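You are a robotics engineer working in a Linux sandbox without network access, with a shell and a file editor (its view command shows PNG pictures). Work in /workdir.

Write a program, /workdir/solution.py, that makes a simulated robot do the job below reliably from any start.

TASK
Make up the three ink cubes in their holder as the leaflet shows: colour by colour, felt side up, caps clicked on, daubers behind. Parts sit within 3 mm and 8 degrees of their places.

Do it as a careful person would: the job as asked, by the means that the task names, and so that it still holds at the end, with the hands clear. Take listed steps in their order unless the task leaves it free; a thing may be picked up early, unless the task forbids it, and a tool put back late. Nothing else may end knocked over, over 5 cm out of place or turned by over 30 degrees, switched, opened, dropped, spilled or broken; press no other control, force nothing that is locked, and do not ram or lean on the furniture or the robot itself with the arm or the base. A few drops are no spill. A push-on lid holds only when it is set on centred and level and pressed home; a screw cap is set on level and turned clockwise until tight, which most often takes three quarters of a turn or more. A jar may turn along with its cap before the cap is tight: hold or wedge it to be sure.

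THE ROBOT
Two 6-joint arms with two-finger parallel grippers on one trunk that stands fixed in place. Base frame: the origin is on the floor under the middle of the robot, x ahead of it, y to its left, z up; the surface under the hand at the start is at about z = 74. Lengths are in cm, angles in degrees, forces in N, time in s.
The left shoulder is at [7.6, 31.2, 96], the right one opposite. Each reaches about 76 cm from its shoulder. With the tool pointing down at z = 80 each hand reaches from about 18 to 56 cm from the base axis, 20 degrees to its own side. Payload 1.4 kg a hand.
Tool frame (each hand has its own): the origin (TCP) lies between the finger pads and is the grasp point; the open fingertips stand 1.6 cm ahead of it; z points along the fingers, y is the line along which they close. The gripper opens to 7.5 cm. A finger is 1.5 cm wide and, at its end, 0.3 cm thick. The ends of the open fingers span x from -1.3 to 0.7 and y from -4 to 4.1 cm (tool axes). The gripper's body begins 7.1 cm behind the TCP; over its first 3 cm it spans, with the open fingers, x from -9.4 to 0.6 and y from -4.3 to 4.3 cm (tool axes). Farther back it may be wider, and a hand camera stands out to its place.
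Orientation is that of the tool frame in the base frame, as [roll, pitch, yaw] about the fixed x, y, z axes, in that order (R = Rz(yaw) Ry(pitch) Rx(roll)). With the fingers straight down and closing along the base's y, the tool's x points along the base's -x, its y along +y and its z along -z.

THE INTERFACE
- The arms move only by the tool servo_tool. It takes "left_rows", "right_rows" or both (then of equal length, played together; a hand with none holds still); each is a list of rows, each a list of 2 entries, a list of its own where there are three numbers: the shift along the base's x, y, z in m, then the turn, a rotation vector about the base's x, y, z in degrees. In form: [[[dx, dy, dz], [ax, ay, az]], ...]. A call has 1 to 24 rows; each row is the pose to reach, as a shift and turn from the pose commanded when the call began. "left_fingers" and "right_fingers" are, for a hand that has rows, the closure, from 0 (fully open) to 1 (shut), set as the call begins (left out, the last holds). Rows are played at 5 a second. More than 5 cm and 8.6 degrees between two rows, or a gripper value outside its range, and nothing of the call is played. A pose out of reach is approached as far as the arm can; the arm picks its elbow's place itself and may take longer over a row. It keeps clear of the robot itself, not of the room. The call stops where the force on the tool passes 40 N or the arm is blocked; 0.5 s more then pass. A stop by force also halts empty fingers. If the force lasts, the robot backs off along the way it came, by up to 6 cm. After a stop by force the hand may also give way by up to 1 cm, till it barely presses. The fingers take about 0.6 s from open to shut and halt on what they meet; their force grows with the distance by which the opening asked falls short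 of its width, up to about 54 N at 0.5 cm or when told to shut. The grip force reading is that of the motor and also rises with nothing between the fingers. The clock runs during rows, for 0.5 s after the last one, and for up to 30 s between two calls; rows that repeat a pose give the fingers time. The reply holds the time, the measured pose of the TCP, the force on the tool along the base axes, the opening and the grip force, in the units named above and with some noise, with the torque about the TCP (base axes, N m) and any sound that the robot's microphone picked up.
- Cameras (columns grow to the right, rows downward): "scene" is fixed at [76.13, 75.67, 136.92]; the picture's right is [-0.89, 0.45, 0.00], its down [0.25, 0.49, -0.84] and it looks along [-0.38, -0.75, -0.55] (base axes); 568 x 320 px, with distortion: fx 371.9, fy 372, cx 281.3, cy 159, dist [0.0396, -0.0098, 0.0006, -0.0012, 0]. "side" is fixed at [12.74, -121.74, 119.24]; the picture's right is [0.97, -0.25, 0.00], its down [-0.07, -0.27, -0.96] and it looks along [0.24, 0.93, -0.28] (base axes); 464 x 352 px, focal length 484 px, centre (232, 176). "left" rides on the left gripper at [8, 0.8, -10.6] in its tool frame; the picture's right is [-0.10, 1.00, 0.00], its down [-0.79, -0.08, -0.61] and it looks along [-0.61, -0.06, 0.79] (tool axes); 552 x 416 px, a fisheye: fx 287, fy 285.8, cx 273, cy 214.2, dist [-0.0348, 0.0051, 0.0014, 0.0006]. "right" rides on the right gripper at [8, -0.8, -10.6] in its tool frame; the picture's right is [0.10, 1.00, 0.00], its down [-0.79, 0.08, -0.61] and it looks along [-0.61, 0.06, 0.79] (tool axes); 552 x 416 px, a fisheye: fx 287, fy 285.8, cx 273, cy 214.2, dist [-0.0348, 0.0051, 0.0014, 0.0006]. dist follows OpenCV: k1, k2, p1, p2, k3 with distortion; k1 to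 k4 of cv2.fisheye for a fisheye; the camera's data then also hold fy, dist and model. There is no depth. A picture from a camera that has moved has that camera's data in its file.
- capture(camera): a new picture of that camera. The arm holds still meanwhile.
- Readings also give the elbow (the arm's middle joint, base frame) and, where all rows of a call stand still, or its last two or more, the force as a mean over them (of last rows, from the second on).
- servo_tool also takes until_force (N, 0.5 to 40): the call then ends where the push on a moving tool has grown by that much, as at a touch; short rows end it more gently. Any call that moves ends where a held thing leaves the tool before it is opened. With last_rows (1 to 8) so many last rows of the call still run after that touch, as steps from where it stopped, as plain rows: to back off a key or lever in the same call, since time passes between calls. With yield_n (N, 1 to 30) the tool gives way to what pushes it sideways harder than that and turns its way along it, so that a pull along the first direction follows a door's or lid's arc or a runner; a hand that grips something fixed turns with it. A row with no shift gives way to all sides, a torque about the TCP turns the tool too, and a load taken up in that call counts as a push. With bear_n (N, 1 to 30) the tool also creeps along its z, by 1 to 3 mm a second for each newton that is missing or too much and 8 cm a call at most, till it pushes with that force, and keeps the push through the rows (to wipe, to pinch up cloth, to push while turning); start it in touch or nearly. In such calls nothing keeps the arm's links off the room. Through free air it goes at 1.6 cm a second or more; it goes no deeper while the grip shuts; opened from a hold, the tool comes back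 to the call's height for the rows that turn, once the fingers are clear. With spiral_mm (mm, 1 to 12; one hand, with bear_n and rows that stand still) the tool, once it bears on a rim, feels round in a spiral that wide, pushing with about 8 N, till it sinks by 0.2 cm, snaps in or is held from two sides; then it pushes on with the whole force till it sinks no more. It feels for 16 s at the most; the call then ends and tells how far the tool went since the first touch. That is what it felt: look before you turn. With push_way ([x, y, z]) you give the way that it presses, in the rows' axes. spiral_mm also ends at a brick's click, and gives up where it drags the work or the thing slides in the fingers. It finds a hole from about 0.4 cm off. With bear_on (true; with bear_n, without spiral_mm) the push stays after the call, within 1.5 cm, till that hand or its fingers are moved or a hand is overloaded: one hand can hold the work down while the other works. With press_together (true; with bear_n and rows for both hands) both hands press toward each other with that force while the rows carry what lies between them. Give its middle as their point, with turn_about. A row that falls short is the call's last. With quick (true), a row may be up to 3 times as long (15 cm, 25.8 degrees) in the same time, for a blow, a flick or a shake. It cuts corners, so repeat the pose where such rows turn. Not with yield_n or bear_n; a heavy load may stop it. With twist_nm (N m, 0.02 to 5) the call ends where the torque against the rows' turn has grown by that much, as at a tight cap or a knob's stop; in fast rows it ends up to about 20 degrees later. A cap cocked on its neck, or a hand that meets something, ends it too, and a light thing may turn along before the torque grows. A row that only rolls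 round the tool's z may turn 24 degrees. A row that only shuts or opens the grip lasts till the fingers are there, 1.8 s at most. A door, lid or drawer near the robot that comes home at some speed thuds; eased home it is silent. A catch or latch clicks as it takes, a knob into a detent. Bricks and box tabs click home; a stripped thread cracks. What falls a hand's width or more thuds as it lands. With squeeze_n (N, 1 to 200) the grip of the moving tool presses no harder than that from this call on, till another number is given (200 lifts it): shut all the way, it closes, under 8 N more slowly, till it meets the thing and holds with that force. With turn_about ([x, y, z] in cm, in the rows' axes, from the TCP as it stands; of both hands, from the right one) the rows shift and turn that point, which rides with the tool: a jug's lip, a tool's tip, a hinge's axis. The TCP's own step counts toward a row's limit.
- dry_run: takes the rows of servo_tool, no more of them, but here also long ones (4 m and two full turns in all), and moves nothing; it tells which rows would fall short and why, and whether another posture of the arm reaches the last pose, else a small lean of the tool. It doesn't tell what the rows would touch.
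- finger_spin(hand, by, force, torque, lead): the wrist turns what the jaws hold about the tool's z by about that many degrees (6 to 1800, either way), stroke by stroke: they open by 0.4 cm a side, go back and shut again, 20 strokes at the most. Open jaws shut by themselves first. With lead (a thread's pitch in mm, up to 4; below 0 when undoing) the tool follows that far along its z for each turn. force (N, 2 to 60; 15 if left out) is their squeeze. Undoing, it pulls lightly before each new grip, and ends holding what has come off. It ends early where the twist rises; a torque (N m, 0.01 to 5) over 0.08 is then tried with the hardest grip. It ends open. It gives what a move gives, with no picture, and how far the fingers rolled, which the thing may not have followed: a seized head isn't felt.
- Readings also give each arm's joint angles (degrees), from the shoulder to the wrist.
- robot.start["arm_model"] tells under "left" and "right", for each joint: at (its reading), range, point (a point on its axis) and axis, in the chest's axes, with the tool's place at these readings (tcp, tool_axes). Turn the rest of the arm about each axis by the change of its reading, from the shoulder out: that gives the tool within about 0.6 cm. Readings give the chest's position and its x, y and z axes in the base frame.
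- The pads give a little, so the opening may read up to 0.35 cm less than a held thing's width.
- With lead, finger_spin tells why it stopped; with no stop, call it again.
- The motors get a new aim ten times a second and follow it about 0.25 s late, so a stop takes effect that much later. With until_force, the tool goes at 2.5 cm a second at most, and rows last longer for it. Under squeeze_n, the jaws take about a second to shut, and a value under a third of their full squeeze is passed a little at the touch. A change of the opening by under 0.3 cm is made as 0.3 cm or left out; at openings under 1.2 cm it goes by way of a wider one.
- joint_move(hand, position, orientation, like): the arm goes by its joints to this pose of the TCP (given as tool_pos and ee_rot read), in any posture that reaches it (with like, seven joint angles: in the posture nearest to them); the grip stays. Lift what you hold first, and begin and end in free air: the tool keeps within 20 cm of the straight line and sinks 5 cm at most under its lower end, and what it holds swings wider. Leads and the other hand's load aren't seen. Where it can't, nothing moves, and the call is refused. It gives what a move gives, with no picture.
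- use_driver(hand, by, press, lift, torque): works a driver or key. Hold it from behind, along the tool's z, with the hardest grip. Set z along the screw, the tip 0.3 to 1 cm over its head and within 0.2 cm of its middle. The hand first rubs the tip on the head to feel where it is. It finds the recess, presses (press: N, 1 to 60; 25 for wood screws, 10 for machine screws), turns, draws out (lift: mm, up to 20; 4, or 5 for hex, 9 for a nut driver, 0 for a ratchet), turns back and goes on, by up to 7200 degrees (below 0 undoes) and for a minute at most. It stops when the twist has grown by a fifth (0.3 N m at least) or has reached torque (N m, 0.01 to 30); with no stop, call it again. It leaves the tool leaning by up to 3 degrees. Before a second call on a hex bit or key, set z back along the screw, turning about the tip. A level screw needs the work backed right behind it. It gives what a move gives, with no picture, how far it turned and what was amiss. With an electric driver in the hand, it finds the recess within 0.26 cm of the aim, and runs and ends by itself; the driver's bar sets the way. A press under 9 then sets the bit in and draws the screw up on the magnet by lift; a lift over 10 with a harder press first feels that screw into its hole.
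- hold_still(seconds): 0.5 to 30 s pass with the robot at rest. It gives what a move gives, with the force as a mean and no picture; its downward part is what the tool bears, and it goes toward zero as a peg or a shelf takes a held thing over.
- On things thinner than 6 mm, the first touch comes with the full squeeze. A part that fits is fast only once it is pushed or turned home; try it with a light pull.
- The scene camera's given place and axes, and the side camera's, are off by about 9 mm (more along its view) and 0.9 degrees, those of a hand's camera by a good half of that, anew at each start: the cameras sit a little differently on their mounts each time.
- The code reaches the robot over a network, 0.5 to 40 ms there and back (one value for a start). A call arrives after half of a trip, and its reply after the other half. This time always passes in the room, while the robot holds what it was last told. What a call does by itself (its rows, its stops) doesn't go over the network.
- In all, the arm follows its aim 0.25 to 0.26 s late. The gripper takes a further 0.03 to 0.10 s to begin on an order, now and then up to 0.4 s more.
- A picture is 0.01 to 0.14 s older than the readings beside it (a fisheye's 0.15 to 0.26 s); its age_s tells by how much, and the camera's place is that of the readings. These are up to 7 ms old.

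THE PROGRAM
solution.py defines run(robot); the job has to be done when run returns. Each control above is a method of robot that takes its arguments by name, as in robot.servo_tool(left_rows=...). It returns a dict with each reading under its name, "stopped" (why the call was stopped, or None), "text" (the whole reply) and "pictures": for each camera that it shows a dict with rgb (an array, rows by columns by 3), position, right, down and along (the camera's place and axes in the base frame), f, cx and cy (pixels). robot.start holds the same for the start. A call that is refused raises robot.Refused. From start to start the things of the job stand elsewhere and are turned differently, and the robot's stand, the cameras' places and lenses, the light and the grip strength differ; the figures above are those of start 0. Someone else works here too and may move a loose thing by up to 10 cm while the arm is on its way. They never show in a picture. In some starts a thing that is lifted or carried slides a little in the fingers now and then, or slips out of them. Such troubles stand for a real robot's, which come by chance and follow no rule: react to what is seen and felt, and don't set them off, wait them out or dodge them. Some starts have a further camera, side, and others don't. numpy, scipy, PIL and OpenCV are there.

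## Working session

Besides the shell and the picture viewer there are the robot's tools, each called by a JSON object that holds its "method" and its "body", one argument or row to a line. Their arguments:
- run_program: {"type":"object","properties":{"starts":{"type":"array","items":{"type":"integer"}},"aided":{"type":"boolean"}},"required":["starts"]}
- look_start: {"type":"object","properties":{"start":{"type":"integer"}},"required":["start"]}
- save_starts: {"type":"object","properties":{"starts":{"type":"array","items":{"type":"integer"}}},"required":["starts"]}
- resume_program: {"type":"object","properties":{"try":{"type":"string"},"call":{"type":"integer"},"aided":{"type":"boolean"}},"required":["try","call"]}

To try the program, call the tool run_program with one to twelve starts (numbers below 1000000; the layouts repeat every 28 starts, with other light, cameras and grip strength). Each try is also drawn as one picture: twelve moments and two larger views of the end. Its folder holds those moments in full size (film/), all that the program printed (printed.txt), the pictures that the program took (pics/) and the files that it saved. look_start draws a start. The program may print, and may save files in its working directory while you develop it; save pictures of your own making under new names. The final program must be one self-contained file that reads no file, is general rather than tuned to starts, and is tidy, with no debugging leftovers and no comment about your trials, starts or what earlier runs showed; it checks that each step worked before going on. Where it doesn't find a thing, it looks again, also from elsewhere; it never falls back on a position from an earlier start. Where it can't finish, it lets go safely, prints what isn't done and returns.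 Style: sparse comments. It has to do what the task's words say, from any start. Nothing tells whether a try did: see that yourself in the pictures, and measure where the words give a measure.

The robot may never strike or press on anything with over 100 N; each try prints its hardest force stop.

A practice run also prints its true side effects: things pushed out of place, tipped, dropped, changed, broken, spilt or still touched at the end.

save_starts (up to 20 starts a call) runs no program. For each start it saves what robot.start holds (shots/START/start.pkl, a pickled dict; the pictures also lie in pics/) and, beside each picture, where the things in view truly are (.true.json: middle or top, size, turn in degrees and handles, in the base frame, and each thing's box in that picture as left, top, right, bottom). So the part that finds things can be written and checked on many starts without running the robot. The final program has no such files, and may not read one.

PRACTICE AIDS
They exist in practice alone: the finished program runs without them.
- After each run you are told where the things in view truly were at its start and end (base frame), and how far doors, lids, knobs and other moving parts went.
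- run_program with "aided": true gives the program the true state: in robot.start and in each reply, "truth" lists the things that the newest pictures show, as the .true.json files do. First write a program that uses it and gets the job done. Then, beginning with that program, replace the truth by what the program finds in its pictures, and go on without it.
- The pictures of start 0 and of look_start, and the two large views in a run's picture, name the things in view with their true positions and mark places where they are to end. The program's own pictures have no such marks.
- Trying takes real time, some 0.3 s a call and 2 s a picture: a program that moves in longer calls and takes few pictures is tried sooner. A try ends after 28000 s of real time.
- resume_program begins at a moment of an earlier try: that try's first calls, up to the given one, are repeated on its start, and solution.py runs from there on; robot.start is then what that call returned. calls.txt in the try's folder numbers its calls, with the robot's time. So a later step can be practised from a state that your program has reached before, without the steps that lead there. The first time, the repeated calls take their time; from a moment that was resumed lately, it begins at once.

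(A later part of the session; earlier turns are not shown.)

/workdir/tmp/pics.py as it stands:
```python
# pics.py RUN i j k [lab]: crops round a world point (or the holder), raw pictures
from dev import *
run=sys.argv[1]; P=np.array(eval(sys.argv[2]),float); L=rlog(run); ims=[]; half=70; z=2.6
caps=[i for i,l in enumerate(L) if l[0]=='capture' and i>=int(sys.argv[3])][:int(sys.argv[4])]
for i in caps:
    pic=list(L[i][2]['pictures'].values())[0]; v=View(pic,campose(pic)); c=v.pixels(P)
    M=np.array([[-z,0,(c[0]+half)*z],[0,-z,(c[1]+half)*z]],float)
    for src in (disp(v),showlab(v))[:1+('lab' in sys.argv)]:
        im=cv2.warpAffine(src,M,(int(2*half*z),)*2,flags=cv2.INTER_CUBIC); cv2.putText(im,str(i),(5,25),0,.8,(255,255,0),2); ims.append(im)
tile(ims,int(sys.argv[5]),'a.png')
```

```bash
cd /workdir && grep -v '^\.' runs/025_start23/trace.txt | grep -vE 'force |heard: snap' | cut -c1-190 | head -150
```

```text
   61 survey [46.97 -5.15 76.00  0.00  0.00 -0.18] 12 sights 9 18 tips 2
   61 teal base
   64   pick right [39.07 -4.08 76.60] heading -3 pitch 0 open 5.8 cost 1.7
   67    sight 53 69 [ 0.08  0.18  0.12 -0.15  0.03  0.66] z 74.12
   75   DROP holder [ 45.21 -17.39  80.67]
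   76   TROUBLE dropped on purpose
   79    strays [ 49.97 -20.25  45.25 -17.33  79.99  -4.87]
   85       fits 118/21 113/170 111/6 109/175 105/168 104/25 [33.04 82.03]
   85    locate [ 49.97 -20.25  75.50] 3 score 118 [ 50.40 -21.12  75.55] axis [0.15 0.33 0.93] yaw 47
   85    TRUTH ([50.2, -21.0, 75.0], -38.0, 180) True
   85   rescue right [ 50.34 -21.16  76.48] heading -44 pitch 3 open 6.8 [ 0.00 -4.46  0.00]
   90   set down right [ 51.99 -38.07  76.64] heading -100 pitch -5
   99    lowered [ 51.76 -38.02  74.58] tilt 20.1
  105    strays [ 51.97 -38.21  77.93  -3.10]
  111       fits 181/13 178/169 176/165 175/27 166/34 161/34 [ 36.92 134.89]
  111    locate [ 51.97 -38.21  75.50] 3 score 181 [ 52.05 -38.33  75.68] axis [ 0.11 -0.19  0.98] yaw -2
  111    TRUTH ([52.0, -37.9, 75.0], -95.0, 180) True
  111   rescue right [ 51.98 -38.29  76.61] heading -3 pitch 3 open 6.8 [ 0.00 10.14  0.00]
  116   set down right [29.90 -0.12 76.66] heading 51 pitch 10
  124    lowered [29.78  0.15 74.96] tilt 10.6
  133    strays [30.06 -0.23]
  142       fits 176/32 168/30 165/176 162/163 160/159 159/32 [ 39.21 128.70]
  142    locate [30.06 -0.23 75.50] 3 score 176 [30.22  0.03 75.64] axis [0.34 0.40 0.85] yaw 51
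  142    TRUTH None True
  142   rescue right [30.12 -0.09 76.59] heading 51 pitch 3 open 6.8 [ 0.00 34.93  0.00]
  147   set down right [29.68 -0.40 76.60] heading 51 pitch 35
  153    lowered [30.06  0.08 75.29] tilt 0.7
  162    strays [30.14 -0.04]
  171       fits 175/175 173/171 167/32 166/34 164/34 156/157 [ 29.85 147.57]
  171    locate [30.14 -0.04 75.50] 3 score 175 [30.12  0.03 75.25] axis [ 0.02  0.09 -1.00] yaw 107
  171    TRUTH ([30.1, 0.1, 75.0], -38.0, 180) True
  173   rescue left [30.50  0.50 76.45] heading -128 pitch 44 open 6.8 [-90.00 -38.00   3.16]
  178   set down left [31.59  1.62 76.57] heading -137 pitch -38
  186    lowered [31.67  1.59 76.44] tilt 93.1
  192    strays [32.72  1.67]
  198       fits 126/91 126/90 125/91 125/90 125/90 113/93 [40.85 85.63]
  198    locate [32.72  1.67 75.50] 3 score 126 [32.35  2.11 76.34] axis [ 0.74  0.67 -0.01] yaw 40
  198    TRUTH ([32.2, 2.1, 76.0], -47.0, 90) True
  198   rescue left [32.61  2.35 77.42] heading 42 pitch -38 open 6.8 [ 0.00 44.00  8.76]
  204       gap 0.73 1.17
  205       gap 0.89 1.69
  206       gap 1.05 2.03
  207       gap 1.18 2.62
  208       gap 1.30 3.07
  210   set down left [29.61  0.49 76.50] heading -51 pitch 44
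  217    lowered [30.47 -0.41 74.93] tilt 7.8
  226    strays [30.65 -0.69 81.45 -7.00]
  232       fits 217/4 204/177 195/174 179/154 179/15 169/152 [ 69.64 133.21]
  232    locate [30.65 -0.69 75.50] 3 score 217 [30.87 -0.68 75.28] axis [0.04 0.05 1.00] yaw 39
  232    TRUTH ([30.7, -0.6, 75.1], -140.0, 0) True
  232   pick right [30.82 -0.73 76.60] heading 39 pitch 0 open 5.8 cost 1.5
  235    sight 41 58 [0.32 0.15 0.17 0.05 0.03 0.90] z 74.17
  237    sight 43 67 [ 0.15  0.10 -0.07 -0.00  0.04  0.10] z 74.10
  237   TROUBLE it is not where it was
  241    strays [30.63 -0.69 81.59 -6.98]
  247       fits 212/1 178/23 177/157 171/152 171/152 164/150 [ 78.37 134.63]
  247    locate [30.63 -0.69 75.50] 3 score 212 [30.84 -0.67 75.22] axis [0.01 0.01 1.00] yaw 40
  247    TRUTH ([30.7, -0.6, 75.1], -140.0, 0) True
  247   pick right [30.83 -0.68 76.60] heading 130 pitch 0 open 5.8 cost 1.7
  256   seat right heading -0 margin 28 tip 0.89
  265    sunk [-0.01 -0.02  0.04  0.12  0.25  0.00]
  269    seated 31 54 [ 0.01 -0.01  0.03 -0.07 -0.08 -0.18]
  269 purple base
  272   pick left [60.22 11.56 76.64] heading 21 pitch 30 open 5.8 cost 4.1
  276    holder 6 6 [-0.07  0.00 -0.04  0.05  0.02 -0.10]
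  278    holder 23 30 [ 0.06  0.19 -0.13  0.26  0.11  0.30]
  285   DROP seat [46.18 -4.83 77.70]
  286   TROUBLE dropped on purpose
  292    strays [ 47.11  -4.99  46.16  -4.68  76.60 -20.66]
  303       fits 169/39 164/29 158/29 112/145 109/139 104/164 [ 31.88 110.70]
  303    locate [47.11 -4.99 77.50] 3 score 169 [46.46 -4.95 76.97] axis [ 0.52 -0.35  0.78] yaw 95
  303    TRUTH ([46.1, -4.7, 77.1], 180.0, 0) True
  303   rescue right [46.37 -4.93 78.23] heading 102 pitch 3 open 6.8 [  0.00 -27.26   0.00]
  308   set down right [30.32 -0.26 76.65] heading -39 pitch -28
  318    lowered [30.19  0.61 74.88] tilt 26.2
  326    strays [29.46  1.03]
  332       fits 206/169 202/8 189/23 186/161 184/24 180/19 [ 52.41 147.70]
  332    locate [29.46  1.03 75.50] 3 score 206 [29.58  0.94 74.82] axis [-0.19 -0.00 -0.98] yaw -38
  332    TRUTH ([29.4, 1.0, 75.1], 42.0, 0) True
  332   rescue left [29.59  0.98 76.15] heading -50 pitch 3 open 6.8 [-180.00   10.12    0.00]
  337   set down left [32.11  2.10 76.66] heading -137 pitch 10
  346    lowered [31.95  1.85 76.08] tilt 171.3
  352    strays [32.39  2.33]
  358       fits 206/2 186/173 177/25 176/155 176/15 174/158 [ 64.21 144.78]
  358    locate [32.39  2.33 75.50] 3 score 206 [32.61  2.14 75.00] axis [-0.01 -0.03  1.00] yaw 44
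  358    TRUTH ([32.3, 2.1, 75.1], -46.0, 0) True
  360   pick right [32.51  2.07 76.66] heading 44 pitch 10 open 5.8 cost 1.9
  372    held 67 80 [ 0.06  0.01 -0.00 -0.03  0.24 -0.06] | slid 68 80 [ 0.05  0.01 -0.00 -0.04  0.55 -0.07]  w 3.91
  372   seat right heading -0 margin 35 tip 0.92
  376    held 60 79 [ 0.01  0.00 -0.01  0.05  0.10 -0.02] | slid 70 80 [-0.08 -0.01  0.07  0.25  2.21  0.07] SLID w 3.91
  383    sunk [-0.08 -0.06  0.19  0.12  0.48 -0.16]
  387    seated 37 56 [-0.00 -0.05  0.02 -0.17 -0.18  0.07]
  387 orange base
  387   pick right [60.05 -9.20 76.64] heading -9 pitch 30 open 5.8 cost 4.0
  400   DROP flip [31.51 -1.89 87.19]
  401   !! None ['heard: thud']
  401   TROUBLE dropped on purpose
  403    strays [ 78.83 -16.11]
  405       fits 32/95 30/165 28/11 27/6 27/113 26/31 [ 5.52 25.78]
  405    locate [ 78.83 -16.11  75.50] 1 score 32 [ 78.28 -13.62  74.49] axis [ 0.24  0.97 -0.09] yaw 114
  405    TRUTH ([14.4, -13.3, 75.0], 71.0, 180) True
  405   TROUBLE it lies out of reach
  405   TROUBLE it lies out of reach
  405   TROUBLE it lies out of reach
  405   TROUBLE it lies out of reach
  405   TROUBLE it lies out of reach
  405   TROUBLE it lies out of reach
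  405   TROUBLE it lies out of reach
  405   FAILED orange base
  406 teal felt
  406   pick right [ 56.91 -23.56  76.62] heading 33 pitch 15 open 4.6 cost 2.5
  419   DROP seat [ 47.08 -12.66  80.50]
  420   TROUBLE dropped on purpose
  423    strays [ 47.12 -12.62]
  434       fits 71/7 67/15 66/13 32/57 28/62 20/153 [36.34 33.14]
  434    locate [ 47.12 -12.62  77.50] 3 score 71 [ 46.87 -12.76  77.81] axis [0.07 0.10 0.99] yaw 87
  434    TRUTH ([46.8, -12.5, 77.4], 180.0, 0) True
  434   rescue right [ 46.87 -12.81  78.93] heading 87 pitch 3 open 5.6 [0.00 8.77 0.00]
  439   TROUBLE the grip missed
  443    strays [ 46.89 -12.73]
  454       fits 62/13 55/3 30/139 27/167 20/154 16/152 [24.63 35.80]
  454    locate [ 46.89 -12.73  77.50] 3 score 62 [ 47.05 -12.55  77.41] axis [-0.15  0.17  0.97] yaw 84
  454    TRUTH ([46.8, -12.5, 77.4], 179.0, 0) True
  454   rescue right [ 47.01 -12.55  78.54] heading -6 pitch 3 open 5.6 [ 0.00 -6.97  0.00]
  459   TROUBLE the grip missed
  463    strays [ 47.01 -12.50]
  474       fits 64/15 63/16 57/4 33/144 21/171 13/158 [27.90 35.40]
  474    locate [ 47.01 -12.50  77.50] 3 score 64 [ 46.94 -12.73  77.67] axis [-0.18  0.18  0.97] yaw 87
  474    TRUTH ([46.8, -12.5, 77.4], 179.0, 0) True
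  474   rescue right [ 46.72 -12.71  78.85] heading -4 pitch 15 open 5.6 [0.00 3.48 0.00]
  479   TROUBLE the grip missed
  483    strays [ 46.89 -12.68]
  494       fits 75/4 63/24 58/13 34/151 21/152 20/153 [35.55 36.62]
  494    locate [ 46.89 -12.68  77.50] 3 score 75 [ 46.89 -12.81  77.76] axis [-0.02 -0.07  1.00] yaw -0
  494    TRUTH ([46.8, -12.5, 77.4], 179.0, 0) True
  494   rescue right [ 46.94 -12.81  78.88] heading -0 pitch -3 open 5.6 [ 0.00 -3.72  0.00]
  499   TROUBLE the grip missed
  503    strays [ 46.89 -12.83]
  514       fits 62/10 53/8 25/163 22/151 22/157 16/156 [24.62 36.89]
  514    locate [ 46.89 -12.83  77.50] 3 score 62 [ 47.06 -12.64  77.42] axis [-0.06  0.17  0.98] yaw 86
  514    TRUTH ([46.8, -12.5, 77.4], -180.0, 0) True
  514   rescue right [ 47.05 -12.86  78.59] heading 87 pitch 15 open 5.6 [ 0.00 24.03  0.00]
  519   TROUBLE the grip missed
  523    strays [ 47.04 -12.59]
  534       fits 63/14 63/19 30/155 24/162 19/158 13/33 [28.61 33.87]
  534    locate [ 47.04 -12.59  77.50] 3 score 63 [ 46.90 -12.66  77.63] axis [-0.00  0.23  0.97] yaw 84
  534    TRUTH ([46.8, -12.5, 77.4], 178.0, 0) True
  534   rescue right [ 46.91 -12.52  78.78] heading 84 pitch -9 open 5.6 [0.00 4.74 0.00]
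  539   TROUBLE the grip missed
  543    strays [ 46.90 -12.59]
```

```bash
cd /workdir && grep -v '^\.' runs/025_start23/trace.txt | grep -vE 'force |heard: snap|holder |sight |held |seated|sunk|gap|pick|seat ' | cut -c1-150 | tail -n +128 | uniq -f1 | head -100; echo; grep -v '^\.' runs/025_start14/trace.txt | grep -vE 'force |heard: snap|holder |sight |held |seated|sunk|gap|pick|seat ' | cut -c1-150 | uniq -f1 | head -130
```

```text
  560   FAILED teal felt
  561 purple felt
  575   DROP table [30.14 -0.04 80.09]
  576   TROUBLE dropped on purpose
  579    strays None
  583    strays [ 76.65 -17.12  81.24   2.40]
  589       fits 28/14 27/18 20/91 19/38 15/8 1/143 [18.10 11.99]
  589    locate [ 76.65 -17.12  75.50] 3 score 28 [ 71.86 -19.30  78.44] axis [-0.17 -0.16  0.97] yaw 6
  589    TRUTH None False
  592       fits 16/97 11/97 11/79 11/94 10/80 9/72 [ 1.36 14.47]
  592    locate [81.24  2.40 75.50] 1 score 16 [80.96  0.91 76.22] axis [ 0.91 -0.40 -0.12] yaw -21
  592    TRUTH None True
  592   TROUBLE it lies out of reach
  592   FAILED purple felt
  593 orange felt
  606   DROP table [29.94 -0.26 79.90]
  607   TROUBLE dropped on purpose
  610    strays [ 78.87 -16.83]
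  612       fits 10/54 9/16 5/72 3/13 3/80 1/83 [4.82 6.22]
  612    locate [ 78.87 -16.83  75.50] 1 score 10 [ 77.39 -13.72  75.53] axis [-0.81  0.02  0.59] yaw 175
  612    TRUTH None False
  615    strays [ 16.33 -14.13  53.20   2.89]
  621       fits 14/85 14/87 13/139 13/111 13/165 12/47 [4.17 9.73]
  621    locate [ 16.33 -14.13  75.50] 3 score 14 [ 16.77 -12.72  76.60] axis [-1.00 -0.02  0.08] yaw -176
  621    TRUTH None False
  635       fits 20/96 15/176 11/145 11/154 9/160 0/9 [-16.49  35.02]
  635    locate [53.20  2.89 77.50] 3 score 20 [57.73  0.44 80.84] axis [ 0.87 -0.47 -0.11] yaw -42
  635    TRUTH None False
  640    strays None
  651    strays [ 28.16  -1.07  77.39 -21.25]
  659       fits 88/178 85/178 84/179 83/174 50/160 22/109 [36.09 52.46]
  659    locate [28.16 -1.07 75.50] 3 score 88 [29.20 -4.31 75.62] axis [ 0.03  0.01 -1.00] yaw 11
  659    TRUTH None True
  659   rescue right [29.49 -4.78 76.69] heading -58 pitch -38 open 5.6 [90.00 44.00  7.69]
  664   set down right [ 31.64 -11.49  76.45] heading -55 pitch 44
  672    lowered [ 31.89 -11.56  75.71] tilt 97.6
  678    strays [ 33.02 -13.09  16.09 -13.63]
  684       fits 77/89 76/91 76/91 75/93 74/94 66/106 [27.31 49.75]
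  684    locate [ 33.02 -13.09  75.50] 3 score 77 [ 32.78 -12.81  75.60] axis [ 0.58 -0.81  0.02] yaw -53
  684    TRUTH None True
  684   rescue right [ 33.06 -13.20  76.72] heading -54 pitch -32 open 5.6 [ 0.00 44.00 12.59]
  689   set down right [29.61 -0.49 76.45] heading 51 pitch 44
  695    lowered [31.02  1.15 75.80] tilt 9.5
  704    strays [ 30.73   1.45  15.87 -12.83]
  710       fits 124/12 120/16 119/14 119/18 112/22 102/55 [36.82 85.19]
  710    locate [30.73  1.45 75.50] 3 score 124 [30.74  1.52 75.24] axis [ 0.17 -0.12  0.98] yaw 22
  710    TRUTH ([30.7, 1.4, 74.7], 21.0, 0) True
  722   TROUBLE something is in the way
  747    DOUBT
  747 teal cap
  756   set down left [34.00 -2.00 76.25] heading -49 pitch 0
  763    lowered [33.90 -1.82 75.50] tilt 0.6
  772    strays [ 33.72  -1.99  81.18  -7.34  76.06 -24.26  79.49 -24.93]
  778       fits 235/23 235/20 228/18 218/14 208/8 128/162 [100.84 133.27]
  778    locate [33.72 -1.99 75.50] 3 score 235 [33.75 -2.08 75.54] axis [-0.32 -0.24  0.92] yaw 43
  778    TRUTH ([33.5, -1.9, 75.5], -136.0, 23) True
  778   rescue right [33.72 -2.11 76.66] heading 43 pitch 3 open 6.8 [  0.00 -20.10   0.00]
  783   set down right [28.28  9.85 76.32] heading -29 pitch -20
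  791    lowered [28.29  9.89 74.25] tilt 2.4
  800    strays [28.23 10.18]
  806       fits 226/3 226/4 226/4 225/4 209/9 146/176 [103.57 122.46]
  806    locate [28.23 10.18 75.50] 3 score 226 [28.37 10.06 75.01] axis [ 0.04 -0.02  1.00] yaw -31
  806    TRUTH ([28.2, 10.1, 74.8], 150.0, 0) True
  820   TROUBLE dropped on purpose
  823    strays [ 49.80  -8.49  47.58  -9.22  75.83 -25.52]
  834       fits 228/25 224/22 214/22 209/23 206/22 144/159 [109.46 113.08]
  834    locate [49.80 -8.49 77.50] 3 score 228 [48.68 -9.21 77.54] axis [0.08 0.42 0.90] yaw -3
  834    TRUTH ([48.5, -9.0, 77.5], 87.0, 22) True
  834   rescue right [48.68 -9.25 78.66] heading 86 pitch 3 open 6.8 [ 0.00 28.28  0.00]
  839   set down right [27.79  9.63 76.30] heading 61 pitch 28
  846    lowered [27.94 10.27 74.31] tilt 3.1
  855    strays [28.10 10.09]
  861       fits 224/2 222/1 222/2 220/3 141/173 141/175 [105.05 118.61]
  861    locate [28.10 10.09 75.50] 3 score 224 [28.30 10.11 75.12] axis [0.03 0.01 1.00] yaw 60
  861    TRUTH ([28.2, 10.0, 74.8], 61.0, 0) True
  888   press right pitch 8
  898 purple cap
  910   TROUBLE dropped on purpose
  913    strays [47.67 -8.75 47.39 -7.61]
  924       fits 119/90 119/89 115/89 113/90 113/90 113/91 [54.66 66.95]
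  924    locate [47.67 -8.75 77.50] 3 score 119 [46.51 -9.29 78.01] axis [ 0.01 -1.00 -0.00] yaw -89
  924    TRUTH ([46.3, -9.2, 78.0], 0.0, 90) True
  924   rescue right [46.52 -9.91 79.01] heading 91 pitch 44 open 6.8 [  0.00 -38.00   8.21]
  931   set down right [ 49.83 -44.53  76.22] heading -108 pitch -38
  940    lowered [ 50.08 -43.81  74.08] tilt 7.8
  946    strays [ 49.89 -43.57  74.27 -17.37  77.14 -16.11]
  952       fits 224/2 218/2 216/6 214/5 214/6 144/171 [108.38 114.74]
  952    locate [ 49.89 -43.57  75.50] 3 score 224 [ 50.14 -43.71  75.07] axis [ 0.01 -0.04  1.00] yaw 74
  952    TRUTH ([50.2, -43.3, 74.8], 164.0, 0) True
  974   press right pitch 8
  991 orange cap
 1006   TROUBLE dropped on purpose
 1009    strays [ 45.59   1.91  50.53  11.76  47.50   2.45  16.62 -12.20]
 1020       fits 24/20 17/108 16/59 14/155 8/51 8/98 [14.36 13.09]
 1020    locate [45.59  1.91 77.50] 3 score 24 [46.99  2.56 75.94] axis [0.03 0.34 0.94] yaw -1
 1020    TRUTH ([50.9, 12.0, 74.8], -147.0, 0) False
 1027       fits 249/3 248/2 247/4 233/6 165/177 165/178 [115.79 132.15]
 1027    locate [50.53 11.76 75.50] 3 score 249 [51.05 11.86 74.83] axis [ 0.05 -0.02  1.00] yaw 33
 1027    TRUTH ([50.9, 12.0, 74.8], -147.0, 0) True
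 1052    DOUBT

   61 survey [47.03 -5.03 76.00  0.00  0.00 -0.13] 12 sights 9 19 tips 2
   61 teal base
   74   TROUBLE it is out of reach
   75   set down right [27.87  1.81 76.67] heading 55 pitch 15
   82    lowered [27.86  2.03 74.13] tilt 0.2
  108 purple base
  120   DROP flip [ 50.15 -44.48  87.68]
  121   !! None ['heard: thud']
  121   TROUBLE dropped on purpose
  124    strays [ 60.64 -46.97  72.60 -18.79  79.67 -15.40  74.92   1.13]
  132       fits 168/91 168/92 167/91 166/90 165/89 164/89 [ 46.70 119.10]
  132    locate [ 60.64 -46.97  75.50] 3 score 168 [ 60.19 -46.92  75.93] axis [-0.64 -0.77 -0.02] yaw -128
  132    TRUTH ([60.2, -46.7, 76.0], 51.0, 90) True
  132   rescue right [ 59.97 -47.19  77.00] heading -130 pitch -38 open 6.8 [ 0.00 44.00  9.15]
  137   set down right [ 47.41 -43.80  76.50] heading -18 pitch 44
  147    lowered [ 48.90 -44.36  74.15] tilt 7.8
  153    strays [ 49.20 -44.57  72.77 -18.71  80.14 -15.21  75.09   1.25]
  159       fits 177/171 165/28 163/158 162/160 161/25 161/27 [ 22.70 148.58]
  159    locate [ 49.20 -44.57  75.50] 3 score 177 [ 49.46 -44.89  74.54] axis [ 0.07 -0.15 -0.99] yaw 159
  159    TRUTH ([49.3, -44.5, 75.0], -18.0, 180) True
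  159   rescue right [ 49.25 -45.38  76.07] heading -110 pitch -38 open 6.8 [90.00 44.00  1.23]
  164   set down right [ 45.82 -42.60  76.50] heading 73 pitch 44
  173    lowered [ 45.92 -42.44  76.15] tilt 91.5
  179    strays [ 46.50 -42.29  75.86   0.88]
  185       fits 130/90 129/90 128/89 126/91 125/88 113/90 [42.28 84.76]
  185    locate [ 46.50 -42.29  75.50] 3 score 130 [ 46.00 -42.22  76.29] axis [0.28 0.96 0.00] yaw 73
  185    TRUTH ([46.0, -42.1, 76.0], 163.0, 90) True
  185   rescue right [ 46.10 -41.88  77.36] heading 74 pitch -38 open 6.8 [ 0.00 44.00  7.93]
  191   set down right [31.57 -2.46 76.50] heading 47 pitch 44
  201    lowered [32.68 -1.58 74.08] tilt 6.0
  207    strays [ 32.82  -1.37  73.88 -22.20  78.90  -4.92]
  213       fits 221/8 204/3 191/168 190/26 181/158 181/25 [ 74.76 145.90]
  213    locate [32.82 -1.37 75.50] 3 score 221 [33.19 -1.18 74.89] axis [-0.14 -0.01  0.99] yaw 47
  213    TRUTH ([32.8, -1.2, 75.1], 138.0, 0) True
  235 orange base
  249   DROP flip [31.60 -1.67 87.37]
  250   !! None ['heard: thud']
  250   TROUBLE dropped on purpose
  252    strays [ 35.66  -7.80  75.40 -18.49]
  258       fits 132/90 130/91 130/90 128/91 126/90 121/91 [37.08 92.95]
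  258    locate [35.66 -7.80 75.50] 3 score 132 [35.13 -7.93 75.93] axis [-0.55 -0.83  0.00] yaw -123
  258    TRUTH ([34.9, -7.9, 76.0], -123.0, 90) True
  258   rescue right [35.21 -7.80 77.05] heading 57 pitch 3 open 6.8 [-90.00   3.17   0.00]
  263   set down right [ 32.03 -10.04  76.62] heading 128 pitch 3
  272    lowered [31.29 -9.19 75.86] tilt 90.0
  278    strays [ 32.34  -9.74  75.31 -18.67]
  284       fits 124/88 124/89 123/89 121/89 120/88 112/90 [38.60 87.64]
  284    locate [32.34 -9.74 75.50] 3 score 124 [ 31.92 -10.06  76.33] axis [-0.61  0.79  0.04] yaw 125
  284    TRUTH ([31.8, -10.0, 76.0], -52.0, 90) True
  284   rescue right [31.70 -9.78 77.39] heading 128 pitch -38 open 6.8 [ 0.00 44.00  5.96]
  290   set down right [29.61 -0.49 76.50] heading 51 pitch 44
  299    lowered [30.26  0.23 74.05] tilt 4.9
  308    strays [30.40  0.74]
  314       fits 186/163 184/165 183/16 183/156 182/29 180/25 [ 34.48 147.34]
  314    locate [30.40  0.74 75.50] 3 score 186 [30.64  0.73 74.71] axis [-0.19  0.22 -0.96] yaw -150
  314    TRUTH ([30.4, 0.7, 75.1], -129.0, 0) True
  316   rescue right [30.43  0.88 76.17] heading 142 pitch -20 open 6.8 [90.00 44.00  9.01]
  322   set down right [ 32.38 -10.50  76.50] heading 128 pitch 44
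  331    lowered [ 32.53 -10.26  76.06] tilt 98.9
  337    strays [ 30.96  -8.68  75.37 -18.04]
  343       fits 224/1 200/165 197/24 186/161 176/33 174/153 [ 79.58 148.95]
  343    locate [30.96 -8.68 75.50] 3 score 224 [31.16 -8.61 75.18] axis [-0.02 -0.01  1.00] yaw 37
  343    TRUTH ([31.0, -8.5, 75.1], -142.0, 0) True
  370 teal felt
  385   DROP table [31.60 -2.44 79.97]
  386   TROUBLE dropped on purpose
  389    strays [76.96 -9.10]
  391       fits 29/62 20/33 20/115 18/125 18/32 14/110 [ 5.27 24.09]
  391    locate [76.96 -9.10 75.50] 1 score 29 [75.48 -6.78 74.92] axis [-0.88  0.07  0.47] yaw 164
  391    TRUTH ([28.0, -5.8, 74.7], -99.0, 180) True
  391   TROUBLE it lies out of reach
  391   FAILED teal felt
  392 purple felt
  411   TROUBLE dropped on purpose
  417    strays [ 50.85  -3.95  46.63  -4.62  73.89 -22.94]
  428       fits 100/14 95/12 57/43 53/31 24/18 23/94 [56.99 41.10]
  428    locate [50.85 -3.95 77.50] 3 score 100 [47.49 -4.86 78.09] axis [-0.24 -0.05  0.97] yaw 17
  428    TRUTH ([47.2, -4.8, 78.1], -163.0, 13) True
  428   rescue right [47.27 -4.93 79.27] heading 17 pitch 15 open 5.6 [0.00 0.72 0.00]
  433   set down right [29.99  3.99 76.56] heading 55 pitch 1
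  440    lowered [30.10  4.11 74.09] tilt 1.4
  449    strays [30.04  4.02]
  455       fits 118/6 117/12 114/14 112/19 93/35 72/84 [37.34 81.09]
  455    locate [30.04  4.02 75.50] 3 score 118 [30.07  4.06 75.11] axis [ 0.10 -0.03  0.99] yaw 54
  455    TRUTH ([30.0, 3.9, 74.7], -126.0, 0) True
  481 orange felt
  493   DROP flip [31.50 -1.60 87.26]
  494   !! None ['heard: thud']
  494   TROUBLE dropped on purpose
  496    strays [ 35.44   5.14  75.36 -18.49]
  504       fits 129/8 126/4 121/11 117/21 114/18 93/33 [41.56 85.37]
  504    locate [35.44  5.14 75.50] 3 score 129 [35.57  5.41 74.80] axis [ 0.13 -0.06  0.99] yaw 25
  504    TRUTH ([35.3, 5.4, 74.7], 27.0, 0) True
  526 teal cap
  535   set down left [32.00 -2.00 76.25] heading -51 pitch -0
  543    lowered [32.05 -2.11 74.15] tilt 0.5
  564   DROP table [ 44.24 -36.07  80.32]
  565   TROUBLE dropped on purpose
  568    strays [ 45.02 -35.23  28.62  -8.69  73.67 -25.27]
  574       fits 225/178 219/167 218/175 194/160 192/157 125/7 [ 69.44 151.87]
  574    locate [ 45.02 -35.23  75.50] 3 score 225 [ 45.18 -35.19  75.03] axis [-0.03  0.02 -1.00] yaw -94
  574    TRUTH ([45.2, -35.0, 74.8], 128.0, 180) True
  574   rescue right [ 44.79 -34.70  76.03] heading -51 pitch 44 open 6.8 [-90.00 -38.00   6.05]
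  579   set down right [ 43.91 -36.55  76.22] heading -99 pitch -38
  588    lowered [ 44.10 -36.50  76.23] tilt 95.8
  594    strays [ 44.37 -35.65  28.59  -8.68  73.76 -25.04]
  600       fits 146/88 144/90 142/90 142/88 142/90 115/90 [64.48 78.29]
  600    locate [ 44.37 -35.65  75.50] 3 score 146 [ 43.79 -35.71  76.33] axis [0.14 0.99 0.04] yaw 80
  600    TRUTH ([43.8, -35.6, 76.0], 81.0, 90) True
  600   rescue right [ 43.87 -35.16  77.40] heading -98 pitch 38 open 6.8 [  0.00 -38.00  11.76]
  605   set down right [31.59 -1.62 76.22] heading 137 pitch -38
  614    lowered [31.90 -2.41 74.77] tilt 11.3
  620    strays [ 32.55  -3.31  77.21 -10.00]
  626       fits 226/2 224/3 221/7 199/12 145/174 144/171 [109.64 116.91]
  626    locate [32.55 -3.31 75.50] 3 score 226 [32.72 -3.09 75.19] axis [-0.03  0.01  1.00] yaw 47
  626    TRUTH ([32.6, -3.0, 74.8], 137.0, 0) True
  649   press right pitch 8
  663 purple cap
  678   DROP flip [31.13  7.55 87.37]
  679   !! None ['heard: thud']
  679   TROUBLE dropped on purpose
  683    strays [27.68  0.94]
  689       fits 207/172 196/162 195/156 177/143 166/142 134/134 [ 57.45 148.36]
  689    locate [27.68  0.94 75.50] 3 score 207 [27.82  0.57 75.04] axis [ 0.14 -0.02 -0.99] yaw -120
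  689    TRUTH ([30.6, 6.8, 87.5], -34.0, 69) True
  691   rescue right [27.96 -0.04 76.04] heading 103 pitch 44 open 6.8 [-90.00 -38.00   4.85]
  697   set down right [ 50.15 -41.47  76.22] heading 75 pitch -38
  706    lowered [ 50.16 -41.42  76.37] tilt 95.0
  712    strays [ 50.48 -41.99  72.74 -19.01  75.18   0.90]
  718       fits 134/90 131/89 130/89 129/90 106/91 105/91 [54.28 79.34]
```

```bash
cd /workdir/tmp && python pics.py 025_start23 "(50.2,-21,75)" 80 3 3 && cp a.png a1.png && python pics.py 025_start23 "(46.1,-4.7,77)" 293 3 3 && cp a.png a2.png && python pics.py 025_start23 "(29.4,1,75)" 327 3 3 && python -c "
import cv2,numpy as np
cv2.imwrite('a.png',np.vstack([cv2.imread(f) for f in ('a1.png','a2.png','a.png')]))"
```

```text
(no output)
```

View /workdir/tmp/a.png

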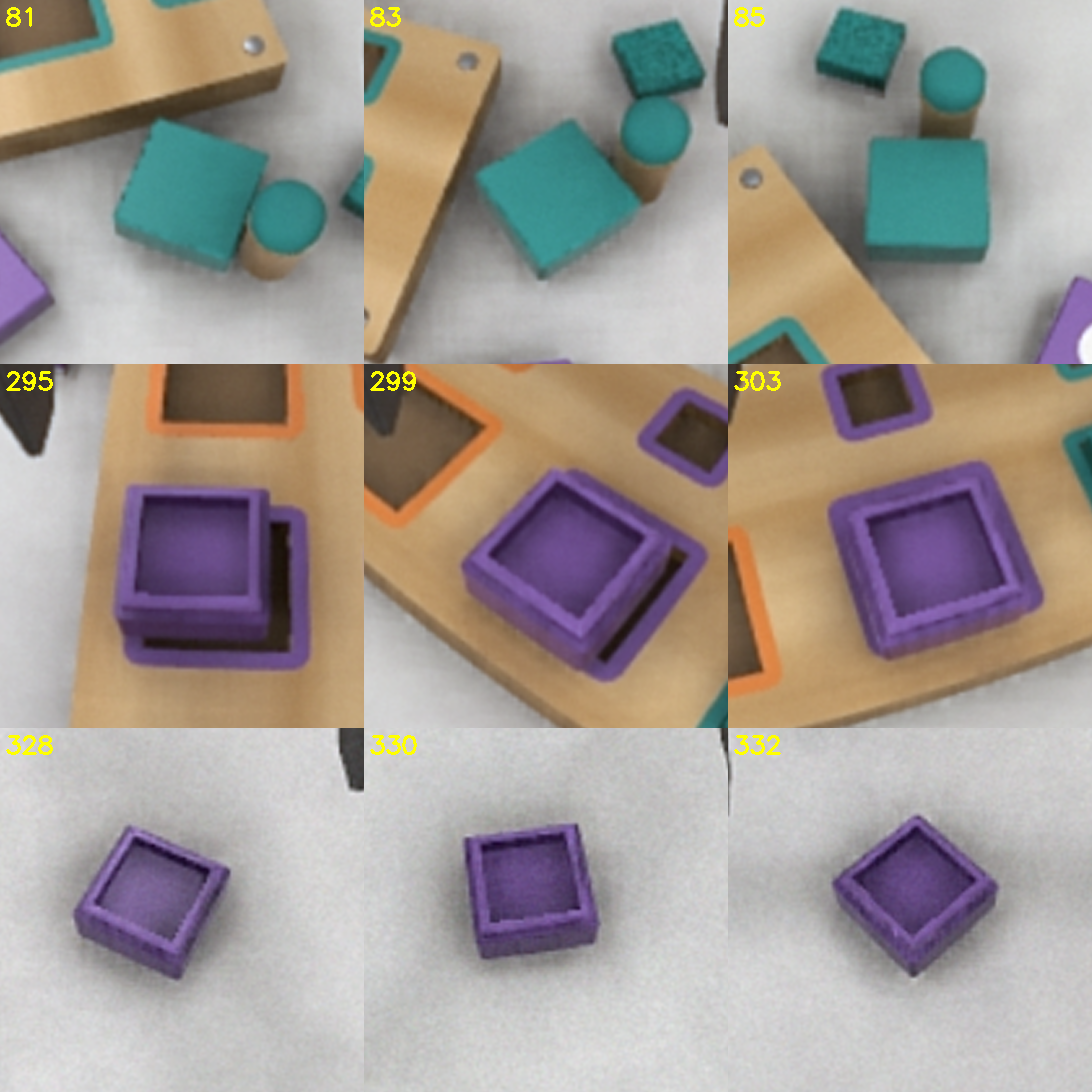

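```bash
cd /workdir/tmp && python pics.py 025_start23 "(29.2,-4.3,75)" 652 3 3 && cp a.png a1.png && python pics.py 025_start23 "(32.8,-12.8,75.4)" 679 3 3 && cp a.png a2.png && python pics.py 025_start14 "(45.2,-35,75)" 569 3 3 && python -c "
import cv2,numpy as np
cv2.imwrite('a.png',np.vstack([cv2.imread(f) for f in ('a1.png','a2.png','a.png')]))"; grep -v '^\.' ../runs/025_start14/trace.txt | grep -vE 'force |heard: snap|holder |sight |held |seated|sunk|gap|pick|seat ' | cut -c1-150 | uniq -f1 | tail -n 42; grep -B12 'out of reach' ../runs/025_start14/trace.txt | head -14 | cut -c1-150
```

```text
  955    strays [ 51.61 -26.31  73.10 -25.24  80.20 -24.82]
  961       fits 124/88 124/87 124/88 121/89 121/92 120/92 [63.82 59.54]
  961    locate [ 51.61 -26.31  75.50] 3 score 124 [ 51.87 -28.00  75.17] axis [-0.08  1.00  0.04] yaw 97
  961    TRUTH ([51.7, -28.0, 75.1], -69.0, 88) True
  961   rescue right [ 51.83 -27.52  76.29] heading 94 pitch -32 open 5.0 [ 0.00 44.00 11.60]
  967   set down right [29.65  5.48 78.10] heading 56 pitch 44
  976    lowered [30.29  6.10 74.25] tilt 11.3
  985    strays [31.14  4.99]
  991       fits 82/1 14/46 2/57 1/59 -3/58 -8/59 [46.31 36.64]
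  991    locate [31.14  4.99 75.50] 3 score 82 [30.20  6.20 76.85] axis [-0.02  0.02  1.00] yaw -10
  991    TRUTH ([30.1, 6.1, 76.4], -123.0, 0) True
 1015 purple dauber
 1028   TROUBLE dropped on purpose
 1030    strays [ 53.03   0.22  50.23  -1.68  73.29 -23.47  80.84 -25.59]
 1044       fits 37/56 27/59 25/27 19/75 15/94 10/111 [ 4.91 33.18]
 1044    locate [53.03  0.22 77.50] 3 score 37 [50.68 -0.38 78.97] axis [-0.17 -0.81  0.56] yaw -111
 1044    TRUTH ([50.1, -1.6, 78.4], -78.0, 0) True
 1047   rescue right [50.60 -0.78 80.42] heading 78 pitch 26 open 5.0 [  0.00 -29.65   0.00]
 1051   set down right [ 47.98 -27.55  78.24] heading 93 pitch -30
 1061    lowered [ 48.37 -28.38  72.49] tilt 0.4
 1067    strays [ 45.70 -40.72  73.29 -20.53  80.94 -19.08]
 1073       fits 120/88 120/88 120/90 117/93 116/94 114/96 [60.34 59.45]
 1073    locate [ 45.70 -40.72  75.50] 3 score 120 [ 44.67 -39.15  75.22] axis [ 0.52 -0.85  0.04] yaw -65
 1073    TRUTH ([44.6, -38.8, 75.1], 32.0, 88) True
 1073   rescue right [ 44.64 -39.10  76.35] heading -59 pitch 3 open 5.0 [90.00  0.54  0.00]
 1078   set down right [ 48.00 -32.01  78.20] heading 87 pitch 0
 1088    lowered [ 47.87 -34.59  75.20] tilt 90.0
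 1094    strays [ 47.63 -30.76  73.26 -20.37  80.93 -18.60]
 1100       fits 118/86 118/88 117/87 115/86 115/84 110/83 [60.12 56.62]
 1100    locate [ 47.63 -30.76  75.50] 3 score 118 [ 47.52 -32.38  75.38] axis [0.08 0.99 0.07] yaw 107
 1100    TRUTH ([47.5, -32.3, 75.1], 176.0, 88) True
 1100   rescue right [ 47.57 -31.83  76.45] heading 85 pitch -38 open 5.0 [ 0.00 44.00  3.80]
 1106   set down right [ 47.38 -28.03  78.10] heading 3 pitch 44
 1115    lowered [ 48.57 -27.95  73.87] tilt 2.5
 1121    strays [ 49.82 -28.00  73.15 -20.50  80.70 -19.10]
 1127       fits 86/1 10/41 8/55 8/39 2/58 2/56 [47.10 39.07]
 1127    locate [ 49.82 -28.00  75.50] 3 score 86 [ 48.54 -28.13  76.63] axis [-0.01  0.00  1.00] yaw 9
 1127    TRUTH ([48.5, -28.0, 76.4], 115.0, 0) True
 1149 orange dauber
 1162   TROUBLE it is out of reach
 1165   set down left [31.79 -7.69 78.26] heading -56 pitch 25
 1172    lowered [32.20 -8.03 74.27] tilt 0.0
   61 teal base
.  62       gap 0.07 0.15
.  64       gap 0.12 0.26
   64   pick right [29.36 15.30 76.67] heading 60 pitch 15 open 5.8 cost 2.2
.  66       gap 0.28 0.35
.  67       gap 0.36 0.55
.  68    sight 79 79 [ 0.01  0.24  0.36  0.17 -0.17  0.21] z 74.36
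.  69       gap 0.39 0.41
.  70    sight 88 88 [ 0.01  0.06 -0.02  0.30 -0.12  0.10] z 74.35
.  71       gap 0.43 0.45
.  73       gap 0.55 0.59
.  74    held 73 75 [ 0.01  0.01  0.03  0.24 -0.00  0.10] | slid 73 75 [ 0.01  0.01  0.03  0.39 -0.00  0.19]  w 3.92
   74   TROUBLE it is out of reach
--
```

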